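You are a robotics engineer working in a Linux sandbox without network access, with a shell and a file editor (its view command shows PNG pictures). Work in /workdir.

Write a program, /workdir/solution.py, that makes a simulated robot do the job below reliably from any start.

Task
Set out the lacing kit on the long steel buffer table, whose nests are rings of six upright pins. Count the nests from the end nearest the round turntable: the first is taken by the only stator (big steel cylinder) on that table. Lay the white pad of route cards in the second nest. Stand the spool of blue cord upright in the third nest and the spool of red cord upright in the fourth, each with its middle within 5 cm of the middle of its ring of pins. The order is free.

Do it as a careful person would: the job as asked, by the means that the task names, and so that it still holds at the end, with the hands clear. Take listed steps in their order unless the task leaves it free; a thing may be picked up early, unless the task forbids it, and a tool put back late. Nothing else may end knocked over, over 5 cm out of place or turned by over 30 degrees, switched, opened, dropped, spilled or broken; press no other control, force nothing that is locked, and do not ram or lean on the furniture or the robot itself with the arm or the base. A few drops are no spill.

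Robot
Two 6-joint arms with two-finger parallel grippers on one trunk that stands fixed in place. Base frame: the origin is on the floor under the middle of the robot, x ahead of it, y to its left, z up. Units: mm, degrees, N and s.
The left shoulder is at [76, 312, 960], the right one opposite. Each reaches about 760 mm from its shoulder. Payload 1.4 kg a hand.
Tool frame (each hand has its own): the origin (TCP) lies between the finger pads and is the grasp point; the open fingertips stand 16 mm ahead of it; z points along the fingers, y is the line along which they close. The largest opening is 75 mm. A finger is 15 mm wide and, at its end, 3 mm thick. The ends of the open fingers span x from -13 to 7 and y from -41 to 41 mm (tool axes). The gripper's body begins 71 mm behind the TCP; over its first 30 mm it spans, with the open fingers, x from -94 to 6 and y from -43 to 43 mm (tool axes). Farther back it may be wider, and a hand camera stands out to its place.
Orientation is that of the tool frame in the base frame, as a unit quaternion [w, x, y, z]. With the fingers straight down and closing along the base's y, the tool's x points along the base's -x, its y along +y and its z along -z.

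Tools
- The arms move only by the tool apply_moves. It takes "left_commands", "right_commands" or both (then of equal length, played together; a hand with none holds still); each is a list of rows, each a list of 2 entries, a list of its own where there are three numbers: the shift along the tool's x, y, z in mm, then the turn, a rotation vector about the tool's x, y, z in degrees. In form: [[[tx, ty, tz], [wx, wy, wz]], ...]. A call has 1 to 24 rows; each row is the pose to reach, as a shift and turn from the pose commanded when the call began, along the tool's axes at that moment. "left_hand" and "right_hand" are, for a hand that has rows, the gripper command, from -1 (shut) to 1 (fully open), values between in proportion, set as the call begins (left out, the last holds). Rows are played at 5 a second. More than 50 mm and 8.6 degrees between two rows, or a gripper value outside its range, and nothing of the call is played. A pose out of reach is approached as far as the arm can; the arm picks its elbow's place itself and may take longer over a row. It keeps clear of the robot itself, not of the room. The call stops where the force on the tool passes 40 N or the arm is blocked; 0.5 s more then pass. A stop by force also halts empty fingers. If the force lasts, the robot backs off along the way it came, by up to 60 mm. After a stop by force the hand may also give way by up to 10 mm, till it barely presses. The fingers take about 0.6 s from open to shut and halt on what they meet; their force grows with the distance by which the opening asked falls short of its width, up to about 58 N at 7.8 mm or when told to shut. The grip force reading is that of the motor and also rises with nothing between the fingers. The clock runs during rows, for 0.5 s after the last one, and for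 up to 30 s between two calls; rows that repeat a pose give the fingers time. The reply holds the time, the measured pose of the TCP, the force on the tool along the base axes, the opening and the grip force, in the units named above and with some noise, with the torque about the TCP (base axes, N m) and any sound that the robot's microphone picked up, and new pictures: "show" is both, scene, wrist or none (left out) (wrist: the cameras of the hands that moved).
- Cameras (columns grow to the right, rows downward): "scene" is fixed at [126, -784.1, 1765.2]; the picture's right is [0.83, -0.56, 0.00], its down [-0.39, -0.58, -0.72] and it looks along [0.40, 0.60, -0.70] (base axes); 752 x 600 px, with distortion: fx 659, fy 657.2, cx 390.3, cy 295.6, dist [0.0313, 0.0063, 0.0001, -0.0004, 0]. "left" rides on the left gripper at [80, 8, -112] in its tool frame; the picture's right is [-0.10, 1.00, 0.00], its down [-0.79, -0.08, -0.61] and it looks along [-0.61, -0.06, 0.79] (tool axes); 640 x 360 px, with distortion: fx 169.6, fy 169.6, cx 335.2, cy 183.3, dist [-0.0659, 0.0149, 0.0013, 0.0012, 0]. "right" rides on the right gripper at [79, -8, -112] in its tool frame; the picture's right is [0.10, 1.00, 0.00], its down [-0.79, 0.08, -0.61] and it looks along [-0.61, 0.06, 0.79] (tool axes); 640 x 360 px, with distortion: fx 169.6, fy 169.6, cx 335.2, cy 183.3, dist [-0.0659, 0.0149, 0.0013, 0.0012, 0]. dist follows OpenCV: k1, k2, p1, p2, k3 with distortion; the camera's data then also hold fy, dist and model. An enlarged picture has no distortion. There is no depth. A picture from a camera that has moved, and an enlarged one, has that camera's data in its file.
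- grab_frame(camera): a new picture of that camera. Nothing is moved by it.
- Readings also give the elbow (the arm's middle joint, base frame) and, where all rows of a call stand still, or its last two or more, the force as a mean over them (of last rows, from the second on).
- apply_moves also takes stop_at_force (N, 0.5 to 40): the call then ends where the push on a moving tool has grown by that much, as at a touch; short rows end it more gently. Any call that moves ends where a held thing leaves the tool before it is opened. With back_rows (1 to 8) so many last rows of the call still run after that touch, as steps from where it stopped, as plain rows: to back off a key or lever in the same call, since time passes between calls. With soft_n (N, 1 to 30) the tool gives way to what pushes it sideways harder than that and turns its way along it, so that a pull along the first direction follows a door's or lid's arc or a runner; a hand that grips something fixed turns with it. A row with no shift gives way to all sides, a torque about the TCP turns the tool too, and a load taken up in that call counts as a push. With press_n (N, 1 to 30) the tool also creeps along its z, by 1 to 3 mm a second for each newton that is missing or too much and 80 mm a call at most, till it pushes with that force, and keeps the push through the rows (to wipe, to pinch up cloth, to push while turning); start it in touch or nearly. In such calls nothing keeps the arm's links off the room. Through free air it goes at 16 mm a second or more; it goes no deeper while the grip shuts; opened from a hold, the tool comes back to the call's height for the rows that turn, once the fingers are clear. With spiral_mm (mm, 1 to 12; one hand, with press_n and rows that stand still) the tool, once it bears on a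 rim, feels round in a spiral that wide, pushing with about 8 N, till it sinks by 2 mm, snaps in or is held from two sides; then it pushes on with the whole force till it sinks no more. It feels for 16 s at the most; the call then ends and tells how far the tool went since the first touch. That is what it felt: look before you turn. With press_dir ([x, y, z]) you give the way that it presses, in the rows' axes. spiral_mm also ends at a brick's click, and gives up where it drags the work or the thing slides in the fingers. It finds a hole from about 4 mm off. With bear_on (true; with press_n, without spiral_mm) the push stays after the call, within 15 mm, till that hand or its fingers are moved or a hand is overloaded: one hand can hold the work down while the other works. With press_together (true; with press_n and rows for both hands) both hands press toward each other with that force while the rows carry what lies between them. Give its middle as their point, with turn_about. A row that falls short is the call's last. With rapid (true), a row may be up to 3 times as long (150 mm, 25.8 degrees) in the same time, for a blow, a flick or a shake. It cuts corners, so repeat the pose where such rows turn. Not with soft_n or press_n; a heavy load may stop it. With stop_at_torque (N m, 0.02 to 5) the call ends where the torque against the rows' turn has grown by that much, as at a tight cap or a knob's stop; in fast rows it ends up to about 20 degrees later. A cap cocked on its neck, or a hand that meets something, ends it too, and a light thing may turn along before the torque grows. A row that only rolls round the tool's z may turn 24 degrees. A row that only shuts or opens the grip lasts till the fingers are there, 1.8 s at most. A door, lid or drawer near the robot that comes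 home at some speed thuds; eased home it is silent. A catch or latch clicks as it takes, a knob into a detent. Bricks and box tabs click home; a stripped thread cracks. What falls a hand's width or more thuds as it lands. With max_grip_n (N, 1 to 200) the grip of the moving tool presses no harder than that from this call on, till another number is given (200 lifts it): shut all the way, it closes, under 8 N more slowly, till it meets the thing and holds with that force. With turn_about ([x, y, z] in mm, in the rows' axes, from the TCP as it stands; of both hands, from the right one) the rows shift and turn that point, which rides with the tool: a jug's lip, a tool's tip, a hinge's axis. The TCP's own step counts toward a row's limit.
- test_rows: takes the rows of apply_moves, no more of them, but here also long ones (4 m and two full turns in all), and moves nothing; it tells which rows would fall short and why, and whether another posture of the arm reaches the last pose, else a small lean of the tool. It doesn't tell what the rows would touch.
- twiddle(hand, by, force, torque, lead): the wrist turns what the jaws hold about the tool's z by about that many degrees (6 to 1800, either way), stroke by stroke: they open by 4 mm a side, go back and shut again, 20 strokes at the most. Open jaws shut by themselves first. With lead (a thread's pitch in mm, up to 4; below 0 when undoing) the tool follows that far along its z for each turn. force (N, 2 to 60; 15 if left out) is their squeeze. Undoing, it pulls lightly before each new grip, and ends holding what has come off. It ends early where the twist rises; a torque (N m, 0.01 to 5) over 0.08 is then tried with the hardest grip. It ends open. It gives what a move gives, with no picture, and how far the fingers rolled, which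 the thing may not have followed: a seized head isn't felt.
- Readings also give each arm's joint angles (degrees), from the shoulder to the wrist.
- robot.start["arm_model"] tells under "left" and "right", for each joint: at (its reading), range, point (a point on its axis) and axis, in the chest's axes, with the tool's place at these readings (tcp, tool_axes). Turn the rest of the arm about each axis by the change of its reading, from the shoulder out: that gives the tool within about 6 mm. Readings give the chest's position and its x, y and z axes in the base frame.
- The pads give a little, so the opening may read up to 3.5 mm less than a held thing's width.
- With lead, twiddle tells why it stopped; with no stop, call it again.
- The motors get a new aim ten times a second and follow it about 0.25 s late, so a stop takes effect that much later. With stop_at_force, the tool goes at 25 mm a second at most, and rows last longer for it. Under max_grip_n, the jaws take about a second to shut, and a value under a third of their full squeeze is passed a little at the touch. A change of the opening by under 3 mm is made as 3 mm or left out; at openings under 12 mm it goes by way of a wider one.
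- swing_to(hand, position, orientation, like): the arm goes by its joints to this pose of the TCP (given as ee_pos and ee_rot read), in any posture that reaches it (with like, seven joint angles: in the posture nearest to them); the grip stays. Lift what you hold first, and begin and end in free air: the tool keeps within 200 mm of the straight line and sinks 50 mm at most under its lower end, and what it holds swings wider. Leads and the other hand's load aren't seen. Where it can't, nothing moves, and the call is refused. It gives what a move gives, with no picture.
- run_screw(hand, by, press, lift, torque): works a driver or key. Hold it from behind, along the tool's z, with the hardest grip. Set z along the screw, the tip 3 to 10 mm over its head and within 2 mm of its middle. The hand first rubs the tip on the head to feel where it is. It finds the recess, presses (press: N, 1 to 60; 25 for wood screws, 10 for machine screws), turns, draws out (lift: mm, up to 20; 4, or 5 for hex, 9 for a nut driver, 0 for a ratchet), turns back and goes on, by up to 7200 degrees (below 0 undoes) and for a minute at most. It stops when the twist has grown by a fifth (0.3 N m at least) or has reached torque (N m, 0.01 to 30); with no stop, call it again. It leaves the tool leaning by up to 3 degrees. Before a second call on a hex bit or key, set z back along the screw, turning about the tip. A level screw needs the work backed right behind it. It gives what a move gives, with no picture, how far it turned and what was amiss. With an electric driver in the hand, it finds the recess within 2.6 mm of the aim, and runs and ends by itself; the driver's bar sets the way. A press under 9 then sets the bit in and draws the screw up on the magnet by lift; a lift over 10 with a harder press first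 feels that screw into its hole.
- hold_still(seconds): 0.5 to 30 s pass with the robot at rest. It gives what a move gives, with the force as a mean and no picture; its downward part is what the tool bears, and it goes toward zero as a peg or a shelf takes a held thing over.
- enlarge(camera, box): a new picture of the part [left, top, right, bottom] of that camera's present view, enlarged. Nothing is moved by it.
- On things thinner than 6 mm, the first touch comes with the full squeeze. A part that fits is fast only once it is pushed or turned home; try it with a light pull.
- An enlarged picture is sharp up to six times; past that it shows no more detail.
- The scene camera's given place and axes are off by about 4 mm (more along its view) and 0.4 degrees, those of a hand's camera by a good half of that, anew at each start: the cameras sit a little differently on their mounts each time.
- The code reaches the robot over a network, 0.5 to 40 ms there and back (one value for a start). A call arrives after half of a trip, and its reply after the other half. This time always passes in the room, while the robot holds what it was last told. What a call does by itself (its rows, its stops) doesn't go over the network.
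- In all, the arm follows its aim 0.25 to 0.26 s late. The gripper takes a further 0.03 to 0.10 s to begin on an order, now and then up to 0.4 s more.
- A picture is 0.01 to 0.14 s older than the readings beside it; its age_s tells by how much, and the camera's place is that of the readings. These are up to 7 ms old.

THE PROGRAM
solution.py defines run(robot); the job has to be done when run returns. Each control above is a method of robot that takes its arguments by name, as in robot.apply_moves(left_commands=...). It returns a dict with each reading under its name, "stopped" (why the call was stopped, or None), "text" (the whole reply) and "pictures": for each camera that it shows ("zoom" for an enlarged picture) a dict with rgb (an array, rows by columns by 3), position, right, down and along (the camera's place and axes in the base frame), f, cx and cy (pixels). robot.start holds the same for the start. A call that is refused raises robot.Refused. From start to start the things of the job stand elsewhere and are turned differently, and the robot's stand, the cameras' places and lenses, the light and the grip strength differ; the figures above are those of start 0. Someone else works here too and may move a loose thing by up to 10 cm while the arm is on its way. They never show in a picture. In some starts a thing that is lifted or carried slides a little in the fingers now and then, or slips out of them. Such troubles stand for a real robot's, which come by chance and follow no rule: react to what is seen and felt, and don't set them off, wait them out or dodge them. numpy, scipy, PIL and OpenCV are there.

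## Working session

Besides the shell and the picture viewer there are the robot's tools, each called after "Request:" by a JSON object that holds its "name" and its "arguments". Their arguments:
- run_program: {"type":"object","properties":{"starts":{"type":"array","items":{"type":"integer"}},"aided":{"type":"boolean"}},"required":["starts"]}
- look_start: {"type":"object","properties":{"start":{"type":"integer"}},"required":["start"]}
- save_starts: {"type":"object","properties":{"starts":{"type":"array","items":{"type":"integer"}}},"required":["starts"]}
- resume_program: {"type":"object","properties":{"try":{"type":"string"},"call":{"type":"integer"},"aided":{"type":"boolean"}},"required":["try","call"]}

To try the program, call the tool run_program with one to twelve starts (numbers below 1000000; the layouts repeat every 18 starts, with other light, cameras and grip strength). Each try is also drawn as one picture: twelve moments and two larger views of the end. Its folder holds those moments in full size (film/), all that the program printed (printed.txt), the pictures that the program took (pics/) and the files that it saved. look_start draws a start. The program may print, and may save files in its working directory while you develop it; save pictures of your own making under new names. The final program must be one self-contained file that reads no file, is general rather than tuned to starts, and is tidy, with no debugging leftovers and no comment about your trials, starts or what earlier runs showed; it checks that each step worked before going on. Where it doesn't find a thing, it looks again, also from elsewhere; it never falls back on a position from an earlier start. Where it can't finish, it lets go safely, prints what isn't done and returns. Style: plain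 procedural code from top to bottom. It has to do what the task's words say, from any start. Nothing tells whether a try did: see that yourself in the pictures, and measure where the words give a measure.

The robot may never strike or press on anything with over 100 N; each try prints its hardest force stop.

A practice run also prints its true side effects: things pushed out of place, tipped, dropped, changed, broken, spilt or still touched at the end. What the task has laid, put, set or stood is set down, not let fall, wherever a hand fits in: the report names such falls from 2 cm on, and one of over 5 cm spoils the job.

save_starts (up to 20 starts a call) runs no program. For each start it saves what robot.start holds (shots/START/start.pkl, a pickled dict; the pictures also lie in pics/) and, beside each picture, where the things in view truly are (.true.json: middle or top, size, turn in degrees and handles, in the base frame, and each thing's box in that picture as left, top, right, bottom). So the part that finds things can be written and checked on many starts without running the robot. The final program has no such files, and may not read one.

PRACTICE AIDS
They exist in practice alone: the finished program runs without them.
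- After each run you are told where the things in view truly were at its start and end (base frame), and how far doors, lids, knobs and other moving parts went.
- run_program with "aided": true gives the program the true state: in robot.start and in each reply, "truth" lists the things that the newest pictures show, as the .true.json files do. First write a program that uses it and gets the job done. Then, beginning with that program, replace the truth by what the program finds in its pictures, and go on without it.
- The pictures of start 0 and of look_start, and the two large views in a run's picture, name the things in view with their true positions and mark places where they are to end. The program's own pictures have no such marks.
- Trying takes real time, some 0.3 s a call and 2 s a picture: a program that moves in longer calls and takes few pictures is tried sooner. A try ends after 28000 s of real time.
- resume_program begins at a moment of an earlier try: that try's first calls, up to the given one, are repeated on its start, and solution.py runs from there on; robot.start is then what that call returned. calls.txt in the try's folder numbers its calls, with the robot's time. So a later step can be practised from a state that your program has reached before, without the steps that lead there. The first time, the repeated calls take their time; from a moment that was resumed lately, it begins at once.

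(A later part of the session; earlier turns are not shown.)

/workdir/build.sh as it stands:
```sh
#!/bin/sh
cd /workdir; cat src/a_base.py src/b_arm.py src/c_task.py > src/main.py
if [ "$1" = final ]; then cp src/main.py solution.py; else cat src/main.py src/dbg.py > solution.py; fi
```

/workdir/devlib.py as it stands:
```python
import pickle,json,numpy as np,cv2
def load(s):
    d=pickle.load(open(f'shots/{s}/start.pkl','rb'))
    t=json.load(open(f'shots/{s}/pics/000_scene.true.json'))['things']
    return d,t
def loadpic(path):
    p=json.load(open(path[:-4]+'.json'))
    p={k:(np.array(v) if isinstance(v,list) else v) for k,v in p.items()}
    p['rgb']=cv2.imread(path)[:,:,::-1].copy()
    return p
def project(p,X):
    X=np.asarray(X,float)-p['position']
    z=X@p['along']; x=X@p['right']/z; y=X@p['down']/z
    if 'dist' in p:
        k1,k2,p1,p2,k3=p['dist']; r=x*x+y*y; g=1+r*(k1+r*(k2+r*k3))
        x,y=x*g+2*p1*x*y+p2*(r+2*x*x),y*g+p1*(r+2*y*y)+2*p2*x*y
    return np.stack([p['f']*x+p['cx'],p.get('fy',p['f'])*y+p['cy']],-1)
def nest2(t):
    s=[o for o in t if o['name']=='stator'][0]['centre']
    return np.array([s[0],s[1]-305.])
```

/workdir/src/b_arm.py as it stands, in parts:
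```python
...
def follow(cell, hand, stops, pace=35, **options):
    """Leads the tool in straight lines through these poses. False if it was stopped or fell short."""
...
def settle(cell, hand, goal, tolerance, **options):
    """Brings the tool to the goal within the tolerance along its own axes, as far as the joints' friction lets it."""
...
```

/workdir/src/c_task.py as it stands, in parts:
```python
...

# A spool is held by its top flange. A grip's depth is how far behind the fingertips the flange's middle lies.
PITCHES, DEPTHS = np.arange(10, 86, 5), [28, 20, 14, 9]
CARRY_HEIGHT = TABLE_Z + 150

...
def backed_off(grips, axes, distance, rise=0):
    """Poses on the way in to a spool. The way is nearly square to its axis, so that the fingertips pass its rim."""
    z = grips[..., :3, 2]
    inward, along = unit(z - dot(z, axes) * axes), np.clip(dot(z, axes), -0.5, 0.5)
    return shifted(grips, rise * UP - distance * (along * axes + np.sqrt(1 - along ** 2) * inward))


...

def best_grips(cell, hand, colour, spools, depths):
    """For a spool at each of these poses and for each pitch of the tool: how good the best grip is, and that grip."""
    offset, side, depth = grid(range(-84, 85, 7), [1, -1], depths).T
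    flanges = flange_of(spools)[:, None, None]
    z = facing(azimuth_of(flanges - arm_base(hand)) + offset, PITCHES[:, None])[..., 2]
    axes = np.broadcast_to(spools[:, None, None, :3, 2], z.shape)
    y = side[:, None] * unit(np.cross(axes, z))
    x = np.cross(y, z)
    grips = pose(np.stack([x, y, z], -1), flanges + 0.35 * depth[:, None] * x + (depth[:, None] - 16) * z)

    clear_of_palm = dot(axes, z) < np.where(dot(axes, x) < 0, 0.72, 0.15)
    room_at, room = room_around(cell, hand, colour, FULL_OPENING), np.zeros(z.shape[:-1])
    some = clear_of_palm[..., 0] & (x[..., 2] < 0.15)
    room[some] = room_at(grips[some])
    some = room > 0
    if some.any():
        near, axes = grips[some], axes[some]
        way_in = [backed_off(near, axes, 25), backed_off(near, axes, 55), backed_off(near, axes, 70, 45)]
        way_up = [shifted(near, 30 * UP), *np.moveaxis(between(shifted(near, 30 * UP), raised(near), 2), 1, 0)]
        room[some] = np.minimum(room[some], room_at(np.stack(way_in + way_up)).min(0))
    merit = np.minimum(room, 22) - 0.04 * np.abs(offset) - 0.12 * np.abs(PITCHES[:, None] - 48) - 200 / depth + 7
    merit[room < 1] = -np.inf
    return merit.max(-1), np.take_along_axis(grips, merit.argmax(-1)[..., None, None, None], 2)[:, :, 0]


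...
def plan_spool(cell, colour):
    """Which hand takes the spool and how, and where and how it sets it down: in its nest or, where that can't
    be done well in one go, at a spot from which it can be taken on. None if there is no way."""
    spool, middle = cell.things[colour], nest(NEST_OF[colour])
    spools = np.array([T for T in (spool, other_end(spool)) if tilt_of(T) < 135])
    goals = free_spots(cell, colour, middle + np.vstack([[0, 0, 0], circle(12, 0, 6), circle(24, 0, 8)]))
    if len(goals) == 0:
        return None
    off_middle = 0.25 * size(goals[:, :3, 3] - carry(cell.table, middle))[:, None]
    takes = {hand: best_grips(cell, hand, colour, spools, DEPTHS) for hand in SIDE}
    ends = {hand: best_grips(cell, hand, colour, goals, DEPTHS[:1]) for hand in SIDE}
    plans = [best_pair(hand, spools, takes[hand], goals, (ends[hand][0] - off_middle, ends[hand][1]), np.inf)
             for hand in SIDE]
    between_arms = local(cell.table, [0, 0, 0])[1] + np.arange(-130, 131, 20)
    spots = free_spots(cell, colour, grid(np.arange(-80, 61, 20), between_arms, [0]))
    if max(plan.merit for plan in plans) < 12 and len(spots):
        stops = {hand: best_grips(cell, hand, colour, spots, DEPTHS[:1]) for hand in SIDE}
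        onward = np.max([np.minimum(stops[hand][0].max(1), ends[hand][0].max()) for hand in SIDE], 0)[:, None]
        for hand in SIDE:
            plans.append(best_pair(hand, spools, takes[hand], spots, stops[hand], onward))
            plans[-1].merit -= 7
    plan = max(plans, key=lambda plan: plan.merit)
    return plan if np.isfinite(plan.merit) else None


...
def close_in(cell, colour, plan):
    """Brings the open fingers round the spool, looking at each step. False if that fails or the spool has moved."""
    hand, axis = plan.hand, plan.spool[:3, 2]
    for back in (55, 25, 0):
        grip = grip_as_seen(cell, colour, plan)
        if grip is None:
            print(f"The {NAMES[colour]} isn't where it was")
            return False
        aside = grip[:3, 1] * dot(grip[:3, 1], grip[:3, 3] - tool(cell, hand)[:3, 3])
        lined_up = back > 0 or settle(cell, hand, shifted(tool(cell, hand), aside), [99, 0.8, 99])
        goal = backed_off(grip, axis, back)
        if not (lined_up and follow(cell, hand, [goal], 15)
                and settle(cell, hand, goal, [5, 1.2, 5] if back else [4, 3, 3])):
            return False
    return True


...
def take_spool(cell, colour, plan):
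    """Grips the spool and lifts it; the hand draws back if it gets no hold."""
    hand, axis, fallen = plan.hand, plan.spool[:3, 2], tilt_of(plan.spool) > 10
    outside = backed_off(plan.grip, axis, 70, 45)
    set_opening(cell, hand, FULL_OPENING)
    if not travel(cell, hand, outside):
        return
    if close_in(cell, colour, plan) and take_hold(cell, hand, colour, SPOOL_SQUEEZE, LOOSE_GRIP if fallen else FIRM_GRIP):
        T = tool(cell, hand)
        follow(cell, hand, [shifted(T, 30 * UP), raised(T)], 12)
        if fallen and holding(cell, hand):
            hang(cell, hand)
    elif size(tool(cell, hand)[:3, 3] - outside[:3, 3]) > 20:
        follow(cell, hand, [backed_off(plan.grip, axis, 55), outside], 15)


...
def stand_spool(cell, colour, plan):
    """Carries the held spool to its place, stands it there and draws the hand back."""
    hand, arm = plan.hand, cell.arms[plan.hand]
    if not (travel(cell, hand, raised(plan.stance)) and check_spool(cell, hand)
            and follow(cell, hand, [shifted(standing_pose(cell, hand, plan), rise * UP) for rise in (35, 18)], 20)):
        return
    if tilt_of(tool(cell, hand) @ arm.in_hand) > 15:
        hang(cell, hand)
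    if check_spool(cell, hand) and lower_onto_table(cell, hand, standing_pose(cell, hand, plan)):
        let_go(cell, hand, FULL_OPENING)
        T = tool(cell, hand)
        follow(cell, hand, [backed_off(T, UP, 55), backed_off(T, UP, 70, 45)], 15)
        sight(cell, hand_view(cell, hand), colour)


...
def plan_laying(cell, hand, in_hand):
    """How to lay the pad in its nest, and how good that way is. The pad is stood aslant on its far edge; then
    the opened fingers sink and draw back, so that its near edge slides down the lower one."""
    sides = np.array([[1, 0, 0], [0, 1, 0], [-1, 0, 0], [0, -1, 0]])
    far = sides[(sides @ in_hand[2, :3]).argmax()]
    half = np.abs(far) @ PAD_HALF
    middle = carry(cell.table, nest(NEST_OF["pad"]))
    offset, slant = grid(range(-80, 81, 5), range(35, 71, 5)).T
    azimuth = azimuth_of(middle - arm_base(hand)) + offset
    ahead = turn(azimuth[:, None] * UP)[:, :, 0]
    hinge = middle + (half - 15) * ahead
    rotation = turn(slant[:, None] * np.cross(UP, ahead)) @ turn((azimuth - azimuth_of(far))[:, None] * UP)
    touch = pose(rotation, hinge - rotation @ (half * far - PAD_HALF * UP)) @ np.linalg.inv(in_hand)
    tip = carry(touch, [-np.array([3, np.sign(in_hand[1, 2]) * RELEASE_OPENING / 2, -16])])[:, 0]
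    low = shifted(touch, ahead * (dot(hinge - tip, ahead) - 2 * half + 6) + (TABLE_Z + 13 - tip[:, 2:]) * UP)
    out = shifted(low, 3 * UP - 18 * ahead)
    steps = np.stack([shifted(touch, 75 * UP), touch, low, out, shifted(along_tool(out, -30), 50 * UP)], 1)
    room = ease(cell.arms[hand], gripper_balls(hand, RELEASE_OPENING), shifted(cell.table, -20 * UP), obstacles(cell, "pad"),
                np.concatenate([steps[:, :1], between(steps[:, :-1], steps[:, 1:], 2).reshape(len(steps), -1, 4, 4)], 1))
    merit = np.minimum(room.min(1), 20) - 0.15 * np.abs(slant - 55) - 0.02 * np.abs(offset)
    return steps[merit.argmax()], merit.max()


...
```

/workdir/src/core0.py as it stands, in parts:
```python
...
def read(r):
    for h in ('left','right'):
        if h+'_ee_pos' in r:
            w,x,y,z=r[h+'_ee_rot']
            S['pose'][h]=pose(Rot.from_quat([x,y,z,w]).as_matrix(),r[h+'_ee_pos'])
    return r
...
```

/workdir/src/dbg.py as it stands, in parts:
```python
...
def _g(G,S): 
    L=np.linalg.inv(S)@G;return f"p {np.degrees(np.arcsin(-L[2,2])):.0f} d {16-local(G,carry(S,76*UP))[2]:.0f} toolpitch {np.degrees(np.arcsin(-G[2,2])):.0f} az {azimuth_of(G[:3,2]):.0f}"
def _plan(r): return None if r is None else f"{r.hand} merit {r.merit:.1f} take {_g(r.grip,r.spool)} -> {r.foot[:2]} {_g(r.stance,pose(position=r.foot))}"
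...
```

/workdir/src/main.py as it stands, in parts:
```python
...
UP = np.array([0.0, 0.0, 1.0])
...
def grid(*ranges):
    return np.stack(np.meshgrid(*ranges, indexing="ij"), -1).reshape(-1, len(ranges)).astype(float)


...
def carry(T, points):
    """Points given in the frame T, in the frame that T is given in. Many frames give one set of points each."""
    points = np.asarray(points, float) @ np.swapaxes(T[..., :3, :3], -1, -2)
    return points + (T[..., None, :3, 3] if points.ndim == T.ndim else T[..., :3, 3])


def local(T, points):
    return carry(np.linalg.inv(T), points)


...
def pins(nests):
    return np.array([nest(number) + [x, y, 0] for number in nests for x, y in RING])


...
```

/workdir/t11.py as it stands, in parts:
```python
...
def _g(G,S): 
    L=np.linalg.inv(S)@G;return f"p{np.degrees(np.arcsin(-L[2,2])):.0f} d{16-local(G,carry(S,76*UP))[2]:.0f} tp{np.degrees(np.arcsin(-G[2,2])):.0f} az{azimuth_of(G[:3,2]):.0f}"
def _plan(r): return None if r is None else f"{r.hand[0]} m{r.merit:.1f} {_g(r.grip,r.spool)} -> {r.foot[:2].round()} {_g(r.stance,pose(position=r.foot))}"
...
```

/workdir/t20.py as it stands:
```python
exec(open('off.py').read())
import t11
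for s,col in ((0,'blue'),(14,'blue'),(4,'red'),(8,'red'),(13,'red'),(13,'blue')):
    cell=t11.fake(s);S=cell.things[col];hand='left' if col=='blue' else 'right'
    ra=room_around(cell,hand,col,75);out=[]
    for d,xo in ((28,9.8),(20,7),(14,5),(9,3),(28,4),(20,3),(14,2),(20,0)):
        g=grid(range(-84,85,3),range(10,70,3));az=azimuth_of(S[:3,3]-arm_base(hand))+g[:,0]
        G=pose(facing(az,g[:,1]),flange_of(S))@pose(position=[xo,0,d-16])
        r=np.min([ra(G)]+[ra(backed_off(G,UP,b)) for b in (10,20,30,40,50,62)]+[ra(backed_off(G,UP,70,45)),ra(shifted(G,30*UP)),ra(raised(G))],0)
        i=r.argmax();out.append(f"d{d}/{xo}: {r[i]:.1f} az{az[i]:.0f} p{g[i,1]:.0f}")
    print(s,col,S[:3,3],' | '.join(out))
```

```bash
cd /workdir; export OMP_NUM_THREADS=1; python t20.py; python t11.py 0 4 8 13 14 1 3; grep -v "hand_view\|plan_route" runs/024_start32/log.txt | cut -c1-200 | head -70
```

```text
0 blue [ 626.   90. 1000.] d28/9.8: 2.0 az-47 p28 | d20/7: 5.6 az7 p28 | d14/5: 11.3 az7 p28 | d9/3: 14.4 az7 p28 | d28/4: 7.8 az-47 p28 | d20/3: 6.0 az-44 p28 | d14/2: 11.0 az7 p28 | d20/0: 8.1 az-44 p28
14 blue [ 630.   89. 1000.] d28/9.8: 3.9 az-47 p28 | d20/7: 5.9 az-44 p28 | d14/5: 7.6 az7 p28 | d9/3: 12.6 az7 p28 | d28/4: 7.9 az-44 p28 | d20/3: 8.8 az-44 p28 | d14/2: 7.7 az7 p28 | d20/0: 10.8 az-44 p28
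4 red [ 598. -143. 1000.] d28/9.8: 8.1 az-8 p34 | d20/7: 11.0 az-8 p34 | d14/5: 13.4 az-8 p34 | d9/3: 15.5 az37 p37 | d28/4: 12.8 az-5 p31 | d20/3: 14.5 az-8 p37 | d14/2: 16.2 az-8 p34 | d20/0: 17.2 az-8 p37
8 red [ 458. -220. 1000.] d28/9.8: 10.4 az17 p31 | d20/7: 13.4 az17 p31 | d14/5: 16.1 az17 p31 | d9/3: 17.5 az17 p31 | d28/4: 16.2 az17 p31 | d20/3: 17.4 az17 p31 | d14/2: 19.0 az17 p31 | d20/0: 20.4 az17 p31
13 red [ 701. -153. 1000.] d28/9.8: 4.1 az19 p22 | d20/7: 8.9 az22 p22 | d14/5: 9.2 az-11 p19 | d9/3: 12.7 az-11 p19 | d28/4: 5.6 az-2 p19 | d20/3: 9.1 az-5 p19 | d14/2: 12.0 az-8 p19 | d20/0: 10.4 az-5 p19
13 blue [ 640.   84. 1000.] d28/9.8: 20.9 az-38 p28 | d20/7: 27.1 az-35 p28 | d14/5: 31.0 az-35 p28 | d9/3: 32.1 az-35 p28 | d28/4: 22.1 az-32 p28 | d20/3: 24.6 az-35 p28 | d14/2: 30.7 az-35 p28 | d20/0: 26.1 az-35 p25
0 
   red r m22.5 p45 d28 tp45 az41 -> [ 532. -500.] p45 d28 tp45 az-23 0.5s
   blue l m-5.7 p25 d20 tp25 az8 -> [492. 110.] p25 d28 tp25 az-17 1.5s
   blue r m20.5 p35 d28 tp35 az44 -> [ 532. -195.] p35 d28 tp35 az-29 0.5s
4 
   red r m7.5 p40 d28 tp40 az-5 -> [ 532. -500.] p40 d28 tp40 az-30 0.4s
   blue l m15.0 p40 d28 tp40 az-21 -> [512.  70.] p40 d28 tp40 az-41 1.9s
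   blue r m20.5 p35 d28 tp35 az46 -> [ 532. -195.] p35 d28 tp35 az-29 0.5s
8 
   red r m10.9 p30 d20 tp30 az18 -> [ 532. -500.] p30 d28 tp30 az-30 0.5s
   blue l m15.0 p40 d28 tp40 az-29 -> [512.  70.] p40 d28 tp40 az-41 1.7s
   blue r m20.5 p35 d28 tp35 az46 -> [ 532. -195.] p35 d28 tp35 az-29 0.6s
13 
   red r m0.3 p20 d20 tp20 az20 -> [ 632. -500.] p25 d28 tp25 az-26 0.2s
   blue l m6.4 p25 d20 tp25 az-34 -> [592.  70.] p25 d28 tp25 az-2 0.7s
   blue r m10.9 p20 d20 tp20 az14 -> [ 620. -195.] p30 d28 tp30 az18 0.7s
14 
   red r m23.8 p50 d28 tp50 az13 -> [ 532. -500.] p50 d28 tp50 az-23 0.4s
   blue l m-5.8 p25 d28 tp25 az-48 -> [492. 110.] p25 d28 tp25 az-17 1.7s
   blue r m20.5 p35 d28 tp35 az44 -> [ 532. -195.] p35 d28 tp35 az-29 0.7s
1 
   red r m18.7 p30 d28 tp30 az49 -> [ 532. -500.] p30 d28 tp30 az-30 0.4s
   blue l m14.7 p35 d28 tp35 az-11 -> [492. 110.] p35 d28 tp35 az-24 1.5s
   blue r m20.5 p35 d28 tp35 az44 -> [ 532. -195.] p35 d28 tp35 az-29 0.6s
3 
   red r m23.8 p50 d28 tp50 az9 -> [ 532. -500.] p50 d28 tp50 az-23 0.4s
   blue l m15.0 p40 d28 tp40 az-31 -> [512.  70.] p40 d28 tp40 az-41 1.9s
   blue r m20.5 p35 d28 tp35 az46 -> [ 532. -195.] p35 d28 tp35 az-29 0.6s
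   . find red [ 521.6 -186.4  998.9] tilt 0 yaw -0 rel [-6.7  0.9 -1.1]
   . find blue [627.   97.  999.9] tilt 0 yaw 0 rel [ 97.9 -20.4  -0.1]
   . find pad [ 529.   357.9 1209.4] tilt 0 yaw 90 rel [ -0.8 -64.7 209.4]
   . move_spool at call 1
   . plan_spool right merit 23.8 take p 50 d 28 toolpitch 50 az 14 -> [ 527.5 -492.3] p 50 d 28 toolpitch 50 az -22
   . find red [ 526.2 -185.4  996.7] tilt 0 yaw -0 rel [-2.1  1.9 -3.3]
   . plan_spool right merit 23.8 take p 50 d 28 toolpitch 50 az 14 -> [ 527.5 -492.3] p 50 d 28 toolpitch 50 az -22
The right hand takes the red spool from [ 526. -185.] to [ 528. -492.]
   . find red [ 458.7 -173.   996.7] tilt 0 yaw -0 rel [-69.7  14.2  -3.3]
The red spool isn't where it was
   . plan_spool right merit 23.8 take p 50 d 28 toolpitch 50 az 18 -> [ 527.5 -492.3] p 50 d 28 toolpitch 50 az -22
The right hand takes the red spool from [ 459. -173.] to [ 528. -492.]
   . find red [ 459.  -173.1  997.2] tilt 0 yaw -0 rel [-69.4  14.1  -2.8]
   . find red [ 460.3 -172.9  998.6] tilt 0 yaw -0 rel [-68.1  14.2  -1.4]
   . find red [ 459.8 -173.1  998.3] tilt 0 yaw -0 rel [-68.6  14.   -1.7]
   . take_hold True w 67.8 f 20.2 at [ 461.5 -172.8 1060.8] inhand [38.5 -0.1 47.2]
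   . stand_spool at call 17
   . check_spool True flange [ -9.8   0.6 -12.1] [ 533.3 -475.8 1086.4] tilt 8 yaw -39
   . check_spool True flange [ -9.7   1.5 -12.6] [ 526.6 -488.3 1010.1] tilt 2 yaw -39
   . lower_onto_table True [ 4.4 -1.5  0.7]
   . find red [ 531.  -493.5  997.1] tilt 0 yaw -0 rel [ 3.5 -1.1 -2.9]
   . find red [ 527.4 -492.4  999.9] tilt 0 yaw 0 rel [-0.2 -0.1 -0.1]
   . find blue [ 626.9   96.9 1000. ] tilt 0 yaw 0 rel [ 97.8 -20.5  -0. ]
   . find pad [ 528.6  357.6 1209.8] tilt 1 yaw 91 rel [ -1.2 -65.1 209.8]
   . move_spool at call 30
   . plan_spool left merit -5.3 take p 25 d 28 toolpitch 25 az -48 -> [489.2 128.7] p 25 d 28 toolpitch 25 az -22
   . find blue [629.   96.1 997.4] tilt 0 yaw 0 rel [ 99.9 -21.3  -2.6]
   . plan_spool left merit -5.9 take p 25 d 28 toolpitch 25 az -48 -> [489.2 128.7] p 25 d 28 toolpitch 25 az -22
The left hand takes the blue spool from [629.  96.] to [489. 129.]
   . find blue [628.6  95.4 997.5] tilt 0 yaw -0 rel [ 99.5 -22.   -2.5]
   . find blue [628.8  94.1 997.6] tilt 0 yaw 0 rel [ 99.7 -23.3  -2.4]
   . find blue [632.   91.9 998.2] tilt 0 yaw 0 rel [102.9 -25.5  -1.8]
The left arm stopped: stopped in row 2 (left hand): the force on the tool passed its limit at 40 N (the readings are from after the stop); the commanded pose is now the measured one
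   . plan_spool left merit -9.2 take p 25 d 20 toolpitch 25 az -27 -> [489.2 128.7] p 25 d 28 toolpitch 25 az -22
The left hand takes the blue spool from [632.  92.] to [489. 129.]
   . find blue [ 629.1   96.2 1000.8] tilt 0 yaw -0 rel [100.  -21.2   0.8]
   . find blue [632.6  93.  998.4] tilt 0 yaw -0 rel [103.5 -24.4  -1.6]
   . find blue [638.9  92.4 999.2] tilt 0 yaw 0 rel [109.8 -25.   -0.8]
   . take_hold True w 68.1 f 20.1 at [ 639.6   91.7 1068.1] inhand [62.1  0.3 28.6]
The left arm stopped: it fell short
   . stand_spool at call 66
   . check_spool True flange [ 1.7  0.  -3.9] [ 484.1  123.4 1071.5] tilt 0 yaw 6
   . check_spool True flange [ 0.7  1.  -6.4] [ 498.9  124.8 1026.5] tilt 9 yaw 2
   . lower_onto_table True [0.3 0.1 0.1]
   . find blue [491.7 128.6 998.8] tilt 0 yaw 0 rel [-37.5  10.9  -1.2]
   . plan_spool right merit 20.5 take p 35 d 28 toolpitch 35 az 31 -> [ 528.3 -187.4] p 35 d 28 toolpitch 35 az -28
The right hand takes the blue spool from [492. 129.] to [ 528. -187.]
   . find blue [491.6 131.5 997.4] tilt 0 yaw 0 rel [-37.5  13.8  -2.6]
   . find blue [491.4 131.2 998.2] tilt 0 yaw 0 rel [-37.7  13.5  -1.8]
   . find blue [496.4 136.2 998.7] tilt 0 yaw -0 rel [-32.8  18.4  -1.3]
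   . take_hold True w 67.0 f 18.6 at [ 500.1  139.  1058.7] inhand [52.7 -1.2 32.1]
The right arm stopped: it fell short
   . stand_spool at call 90
   . check_spool True flange [ -9.2   0.4 -16.5] [ 529.9 -187.  1083.3] tilt 13 yaw -61
   . check_spool True flange [ -9.4   0.4 -16. ] [ 526.  -190.7 1008.9] tilt 3 yaw -68
   . lower_onto_table True [ 2.  -1.1 -1. ]
   . find blue [ 530.2 -188.9  997.5] tilt 0 yaw -0 rel [ 1.9 -1.5 -2.5]
   . find red [ 527.3 -492.5  999.9] tilt 0 yaw 0 rel [-0.2 -0.1 -0.1]
   . find blue [ 527.2 -188.8  999.9] tilt 0 yaw 0 rel [-1.1 -1.5 -0.1]
   . find pad [ 528.5  357.6 1209.7] tilt 1 yaw 91 rel [ -1.3 -65.  209.7]
   . move_pad at call 100
The left hand takes the pad from [ 528.  358. 1210.]
   . find pad [ 530.9  351.3 1209.4] tilt 1 yaw 89 rel [  1.1 -71.3 209.4]
   . take_hold True w 8.7 f 50.9 at [ 491.2  299.5 1210.4] inhand [-41.2  -0.8  55.8]
   . lay_pad at call 109
   . lower_onto_table True [ 1.2 -1.1 -2.9]
   . find pad [ 532.4  111.  1004.2] tilt 0 yaw 42 rel [ 3.3 -6.7  4.2]
   . find red [ 527.3 -492.5  999.9] tilt 0 yaw 0 rel [-0.2 -0.1 -0.1]
   . find blue [ 527.2 -188.9  999.9] tilt 0 yaw 0 rel [-1.1 -1.5 -0.1]
   . find pad None rel None
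```

```bash
cd /workdir; export OMP_NUM_THREADS=1; python - <<'E'
p='src/c_task.py';s=open(p).read()
s=s.replace('''# A spool is held by its top flange. A grip's depth is how far behind the fingertips the flange's middle lies.
PITCHES, DEPTHS = np.arange(10, 86, 5), [28, 20, 14, 9]
''','''# A spool is held by its top flange. A seat is where the flange's middle lies between the fingers, as the tool's
# x and z, and how much less safe that is than the first; the others keep the fingers further from the pins.
SEATS = np.array([[-10, -12, 0], [-4, -12, 2], [-7, -4, 2], [-2, -4, 4], [-4, 2, 6], [-3, 7, 12]])
PITCHES = np.arange(12, 85, 4)
''')
s=s.replace('''def best_grips(cell, hand, colour, spools, depths):''','''def best_grips(cell, hand, colour, spools, seats):''')
s=s.replace('''    offset, side, depth = grid(range(-84, 85, 7), [1, -1], depths).T
''','''    offset, side, seat = grid(range(-84, 85, 6), [1, -1], range(len(seats))).T
    seat = seats[seat.astype(int)]
''')
s=s.replace('''flanges + 0.35 * depth[:, None] * x + (depth[:, None] - 16) * z)''','''flanges - seat[:, :1] * x - seat[:, 1:2] * z)''')
s=s.replace('''        way_in = [backed_off(near, axes, 25), backed_off(near, axes, 55), backed_off(near, axes, 70, 45)]
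''','''        way_in = [backed_off(near, axes, distance) for distance in (20, 40, 60)] + [backed_off(near, axes, 70, 45)]
''')
s=s.replace('''    merit = np.minimum(room, 22) - 0.04 * np.abs(offset) - 0.12 * np.abs(PITCHES[:, None] - 48) - 200 / depth + 7
''','''    merit = np.sqrt(22 * room.clip(0, 22)) - 0.03 * np.abs(offset) - 0.1 * np.abs(PITCHES[:, None] - 48) - seat[:, 2]
''')
s=s.replace("spools, DEPTHS)","spools, SEATS)").replace("DEPTHS[:1]","SEATS[:1]")
s=s.replace("if max(plan.merit for plan in plans) < 12 and","if max(plan.merit for plan in plans) < 13 and")
s=s.replace("for back in (55, 25, 0):","for back in (60, 42, 0):")
s=s.replace("backed_off(plan.grip, axis, 55), outside]","backed_off(plan.grip, axis, 60), outside]").replace("[backed_off(T, UP, 55), backed","[backed_off(T, UP, 60), backed")
s=s.replace("hinge = middle + (half - 15) * ahead","hinge = middle + (half - 24) * ahead")
open(p,'w').write(s)
E
./build.sh; sed -i 's/d{16-local(G,carry(S,76\*UP))\[2\]:.0f}/seat{local(G,carry(S,76*UP))[[0,2]].round()}/' t11.py; python t11.py 0 1 2 3 4 5 6 7 8 9 10 11 12 13 14 15 16 17
```

```text
0 
   red r m23.7 p48 seat[-10. -12.] tp48 az38 -> [ 532. -500.] p48 seat[-10. -12.] tp48 az-23 0.7s
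   blue l m1.5 p28 seat[-2. -4.] tp28 az-44 -> [492. 110.] p28 seat[-10. -12.] tp28 az-24 2.9s
   blue r m21.1 p32 seat[-10. -12.] tp32 az38 -> [ 532. -195.] p32 seat[-10. -12.] tp32 az-29 1.2s
1 
   red r m20.2 p32 seat[-10. -12.] tp32 az49 -> [ 532. -500.] p32 seat[-10. -12.] tp32 az-29 0.7s
   blue l m15.3 p36 seat[-10. -12.] tp36 az-12 -> [532.  70.] p36 seat[-10. -12.] tp36 az-44 3.1s
   blue r m21.1 p32 seat[-10. -12.] tp32 az38 -> [ 532. -195.] p32 seat[-10. -12.] tp32 az-29 0.9s
2 
   red r m23.6 p48 seat[-10. -12.] tp48 az21 -> [ 532. -500.] p48 seat[-10. -12.] tp48 az-23 0.7s
   blue l m15.7 p40 seat[-10. -12.] tp40 az-21 -> [512.  70.] p40 seat[-10. -12.] tp40 az-39 3.1s
   blue r m21.5 p36 seat[-10. -12.] tp36 az45 -> [ 532. -195.] p36 seat[-10. -12.] tp36 az-29 1.0s
3 
   red r m24.0 p48 seat[-10. -12.] tp48 az3 -> [ 532. -500.] p48 seat[-10. -12.] tp48 az-23 0.8s
   blue r m18.0 p28 seat[-7. -4.] tp28 az37 -> [ 532. -195.] p28 seat[-10. -12.] tp28 az-29 1.0s
4 
   red r m14.9 p36 seat[ -4. -12.] tp36 az-8 -> [ 532. -500.] p36 seat[-10. -12.] tp36 az-29 0.7s
   blue l m15.8 p48 seat[-10. -12.] tp48 az-21 -> [492.  90.] p48 seat[-10. -12.] tp48 az-26 3.1s
   blue r m21.5 p36 seat[-10. -12.] tp36 az42 -> [ 532. -195.] p36 seat[-10. -12.] tp36 az-29 1.4s
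5 
   red r m22.6 p48 seat[-10. -12.] tp48 az40 -> [ 532. -500.] p48 seat[-10. -12.] tp48 az-23 0.7s
   blue r m21.1 p32 seat[-10. -12.] tp32 az19 -> [ 532. -195.] p32 seat[-10. -12.] tp32 az-29 1.2s
6 
   red r m22.1 p40 seat[-10. -12.] tp40 az-18 -> [ 532. -500.] p40 seat[-10. -12.] tp40 az-29 0.7s
   blue l m15.7 p40 seat[-10. -12.] tp40 az-12 -> [512.  70.] p40 seat[-10. -12.] tp40 az-39 3.0s
   blue r m21.5 p36 seat[-10. -12.] tp36 az45 -> [ 532. -195.] p36 seat[-10. -12.] tp36 az-29 1.2s
7 
   red r m23.6 p44 seat[-10. -12.] tp44 az21 -> [ 532. -500.] p44 seat[-10. -12.] tp44 az-29 0.7s
   blue r m19.8 p32 seat[ -4. -12.] tp32 az51 -> [ 532. -195.] p32 seat[-10. -12.] tp32 az-29 1.1s
8 
   red r m16.9 p44 seat[-2. -4.] tp44 az17 -> [ 532. -500.] p44 seat[-10. -12.] tp44 az-29 0.9s
   blue r m13.9 p24 seat[-10. -12.] tp24 az38 -> [ 532. -195.] p24 seat[-10. -12.] tp24 az13 0.9s
9 
   red r m23.8 p48 seat[-10. -12.] tp48 az-3 -> [ 482. -500.] p48 seat[-10. -12.] tp48 az-25 1.0s
   blue r m21.5 p36 seat[-10. -12.] tp36 az30 -> [ 482. -195.] p36 seat[-10. -12.] tp36 az-28 1.3s
10 
   red r m24.2 p48 seat[-10. -12.] tp48 az11 -> [ 532. -500.] p48 seat[-10. -12.] tp48 az-23 0.8s
   blue r m17.6 p28 seat[-7. -4.] tp28 az48 -> [ 532. -195.] p28 seat[-10. -12.] tp28 az-29 1.5s
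11 
   red r m23.6 p48 seat[-10. -12.] tp48 az-11 -> [ 482. -500.] p48 seat[-10. -12.] tp48 az-25 0.9s
   blue l m14.5 p28 seat[-7. -4.] tp28 az-16 -> [ 465. -178.] p28 seat[-10. -12.] tp28 az-44 1.2s
12 
   red r m22.7 p44 seat[-10. -12.] tp44 az-10 -> [ 532. -500.] p44 seat[-10. -12.] tp44 az-29 0.8s
   blue l m15.8 p48 seat[-10. -12.] tp48 az-19 -> [492.  90.] p48 seat[-10. -12.] tp48 az-26 2.9s
   blue r m21.5 p36 seat[-10. -12.] tp36 az42 -> [ 532. -195.] p36 seat[-10. -12.] tp36 az-29 1.3s
13 
   red r m7.8 p20 seat[-7. -4.] tp20 az-5 -> [ 632. -500.] p24 seat[-10. -12.] tp24 az-25 0.3s
   blue l m10.7 p28 seat[-10. -12.] tp28 az-32 -> [572. 130.] p28 seat[-10. -12.] tp28 az-12 1.1s
   blue r m14.6 p16 seat[-7. -4.] tp16 az28 -> [ 632. -195.] p28 seat[-10. -12.] tp28 az-26 0.5s
14 
   red r m24.2 p48 seat[-10. -12.] tp48 az13 -> [ 532. -500.] p48 seat[-10. -12.] tp48 az-23 0.7s
   blue l m3.5 p28 seat[ -4. -12.] tp28 az-44 -> [492. 110.] p28 seat[-10. -12.] tp28 az-24 2.9s
   blue r m21.1 p32 seat[-10. -12.] tp32 az38 -> [ 532. -195.] p32 seat[-10. -12.] tp32 az-29 1.0s
15 
   red r m23.8 p48 seat[-10. -12.] tp48 az12 -> [ 482. -550.] p48 seat[-10. -12.] tp48 az-31 0.9s
   blue r m23.6 p44 seat[-10. -12.] tp44 az38 -> [ 482. -245.] p44 seat[-10. -12.] tp44 az13 1.8s
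16 
   red r m23.8 p48 seat[-10. -12.] tp48 az29 -> [ 532. -400.] p48 seat[-10. -12.] tp48 az-24 1.1s
   blue l m21.1 p28 seat[-10. -12.] tp28 az-14 -> [532. -95.] p28 seat[-10. -12.] tp28 az-34 0.8s
17 
   red r m22.0 p44 seat[-10. -12.] tp44 az37 -> [ 532. -500.] p44 seat[-10. -12.] tp44 az-29 0.7s
   blue r m15.1 p28 seat[-7. -4.] tp28 az23 -> [ 532. -195.] p28 seat[-10. -12.] tp28 az-29 1.0s
```

```bash
cd /workdir; export OMP_NUM_THREADS=1; python - <<'E'
p='src/c_task.py';s=open(p).read()
s=s.replace('''        if not (lined_up and follow(cell, hand, [goal], 15)
                and settle(cell, hand, goal, [5, 1.2, 5] if back else [4, 3, 3])):
''','''        if not (lined_up and follow(cell, hand, [goal], 15, stop_at_force=25)
                and settle(cell, hand, goal, [3, 1.2, 4] if back else [3, 3, 3], stop_at_force=25)):
''')
open(p,'w').write(s)
p='src/dbg.py';s=open(p).read()
s=s.replace("d {16-local(G,carry(S,76*UP))[2]:.0f}","seat {local(G,carry(S,76*UP))[[0,2]].round()}")
open(p,'w').write(s)
E
./build.sh
```

```text
(no output)
```

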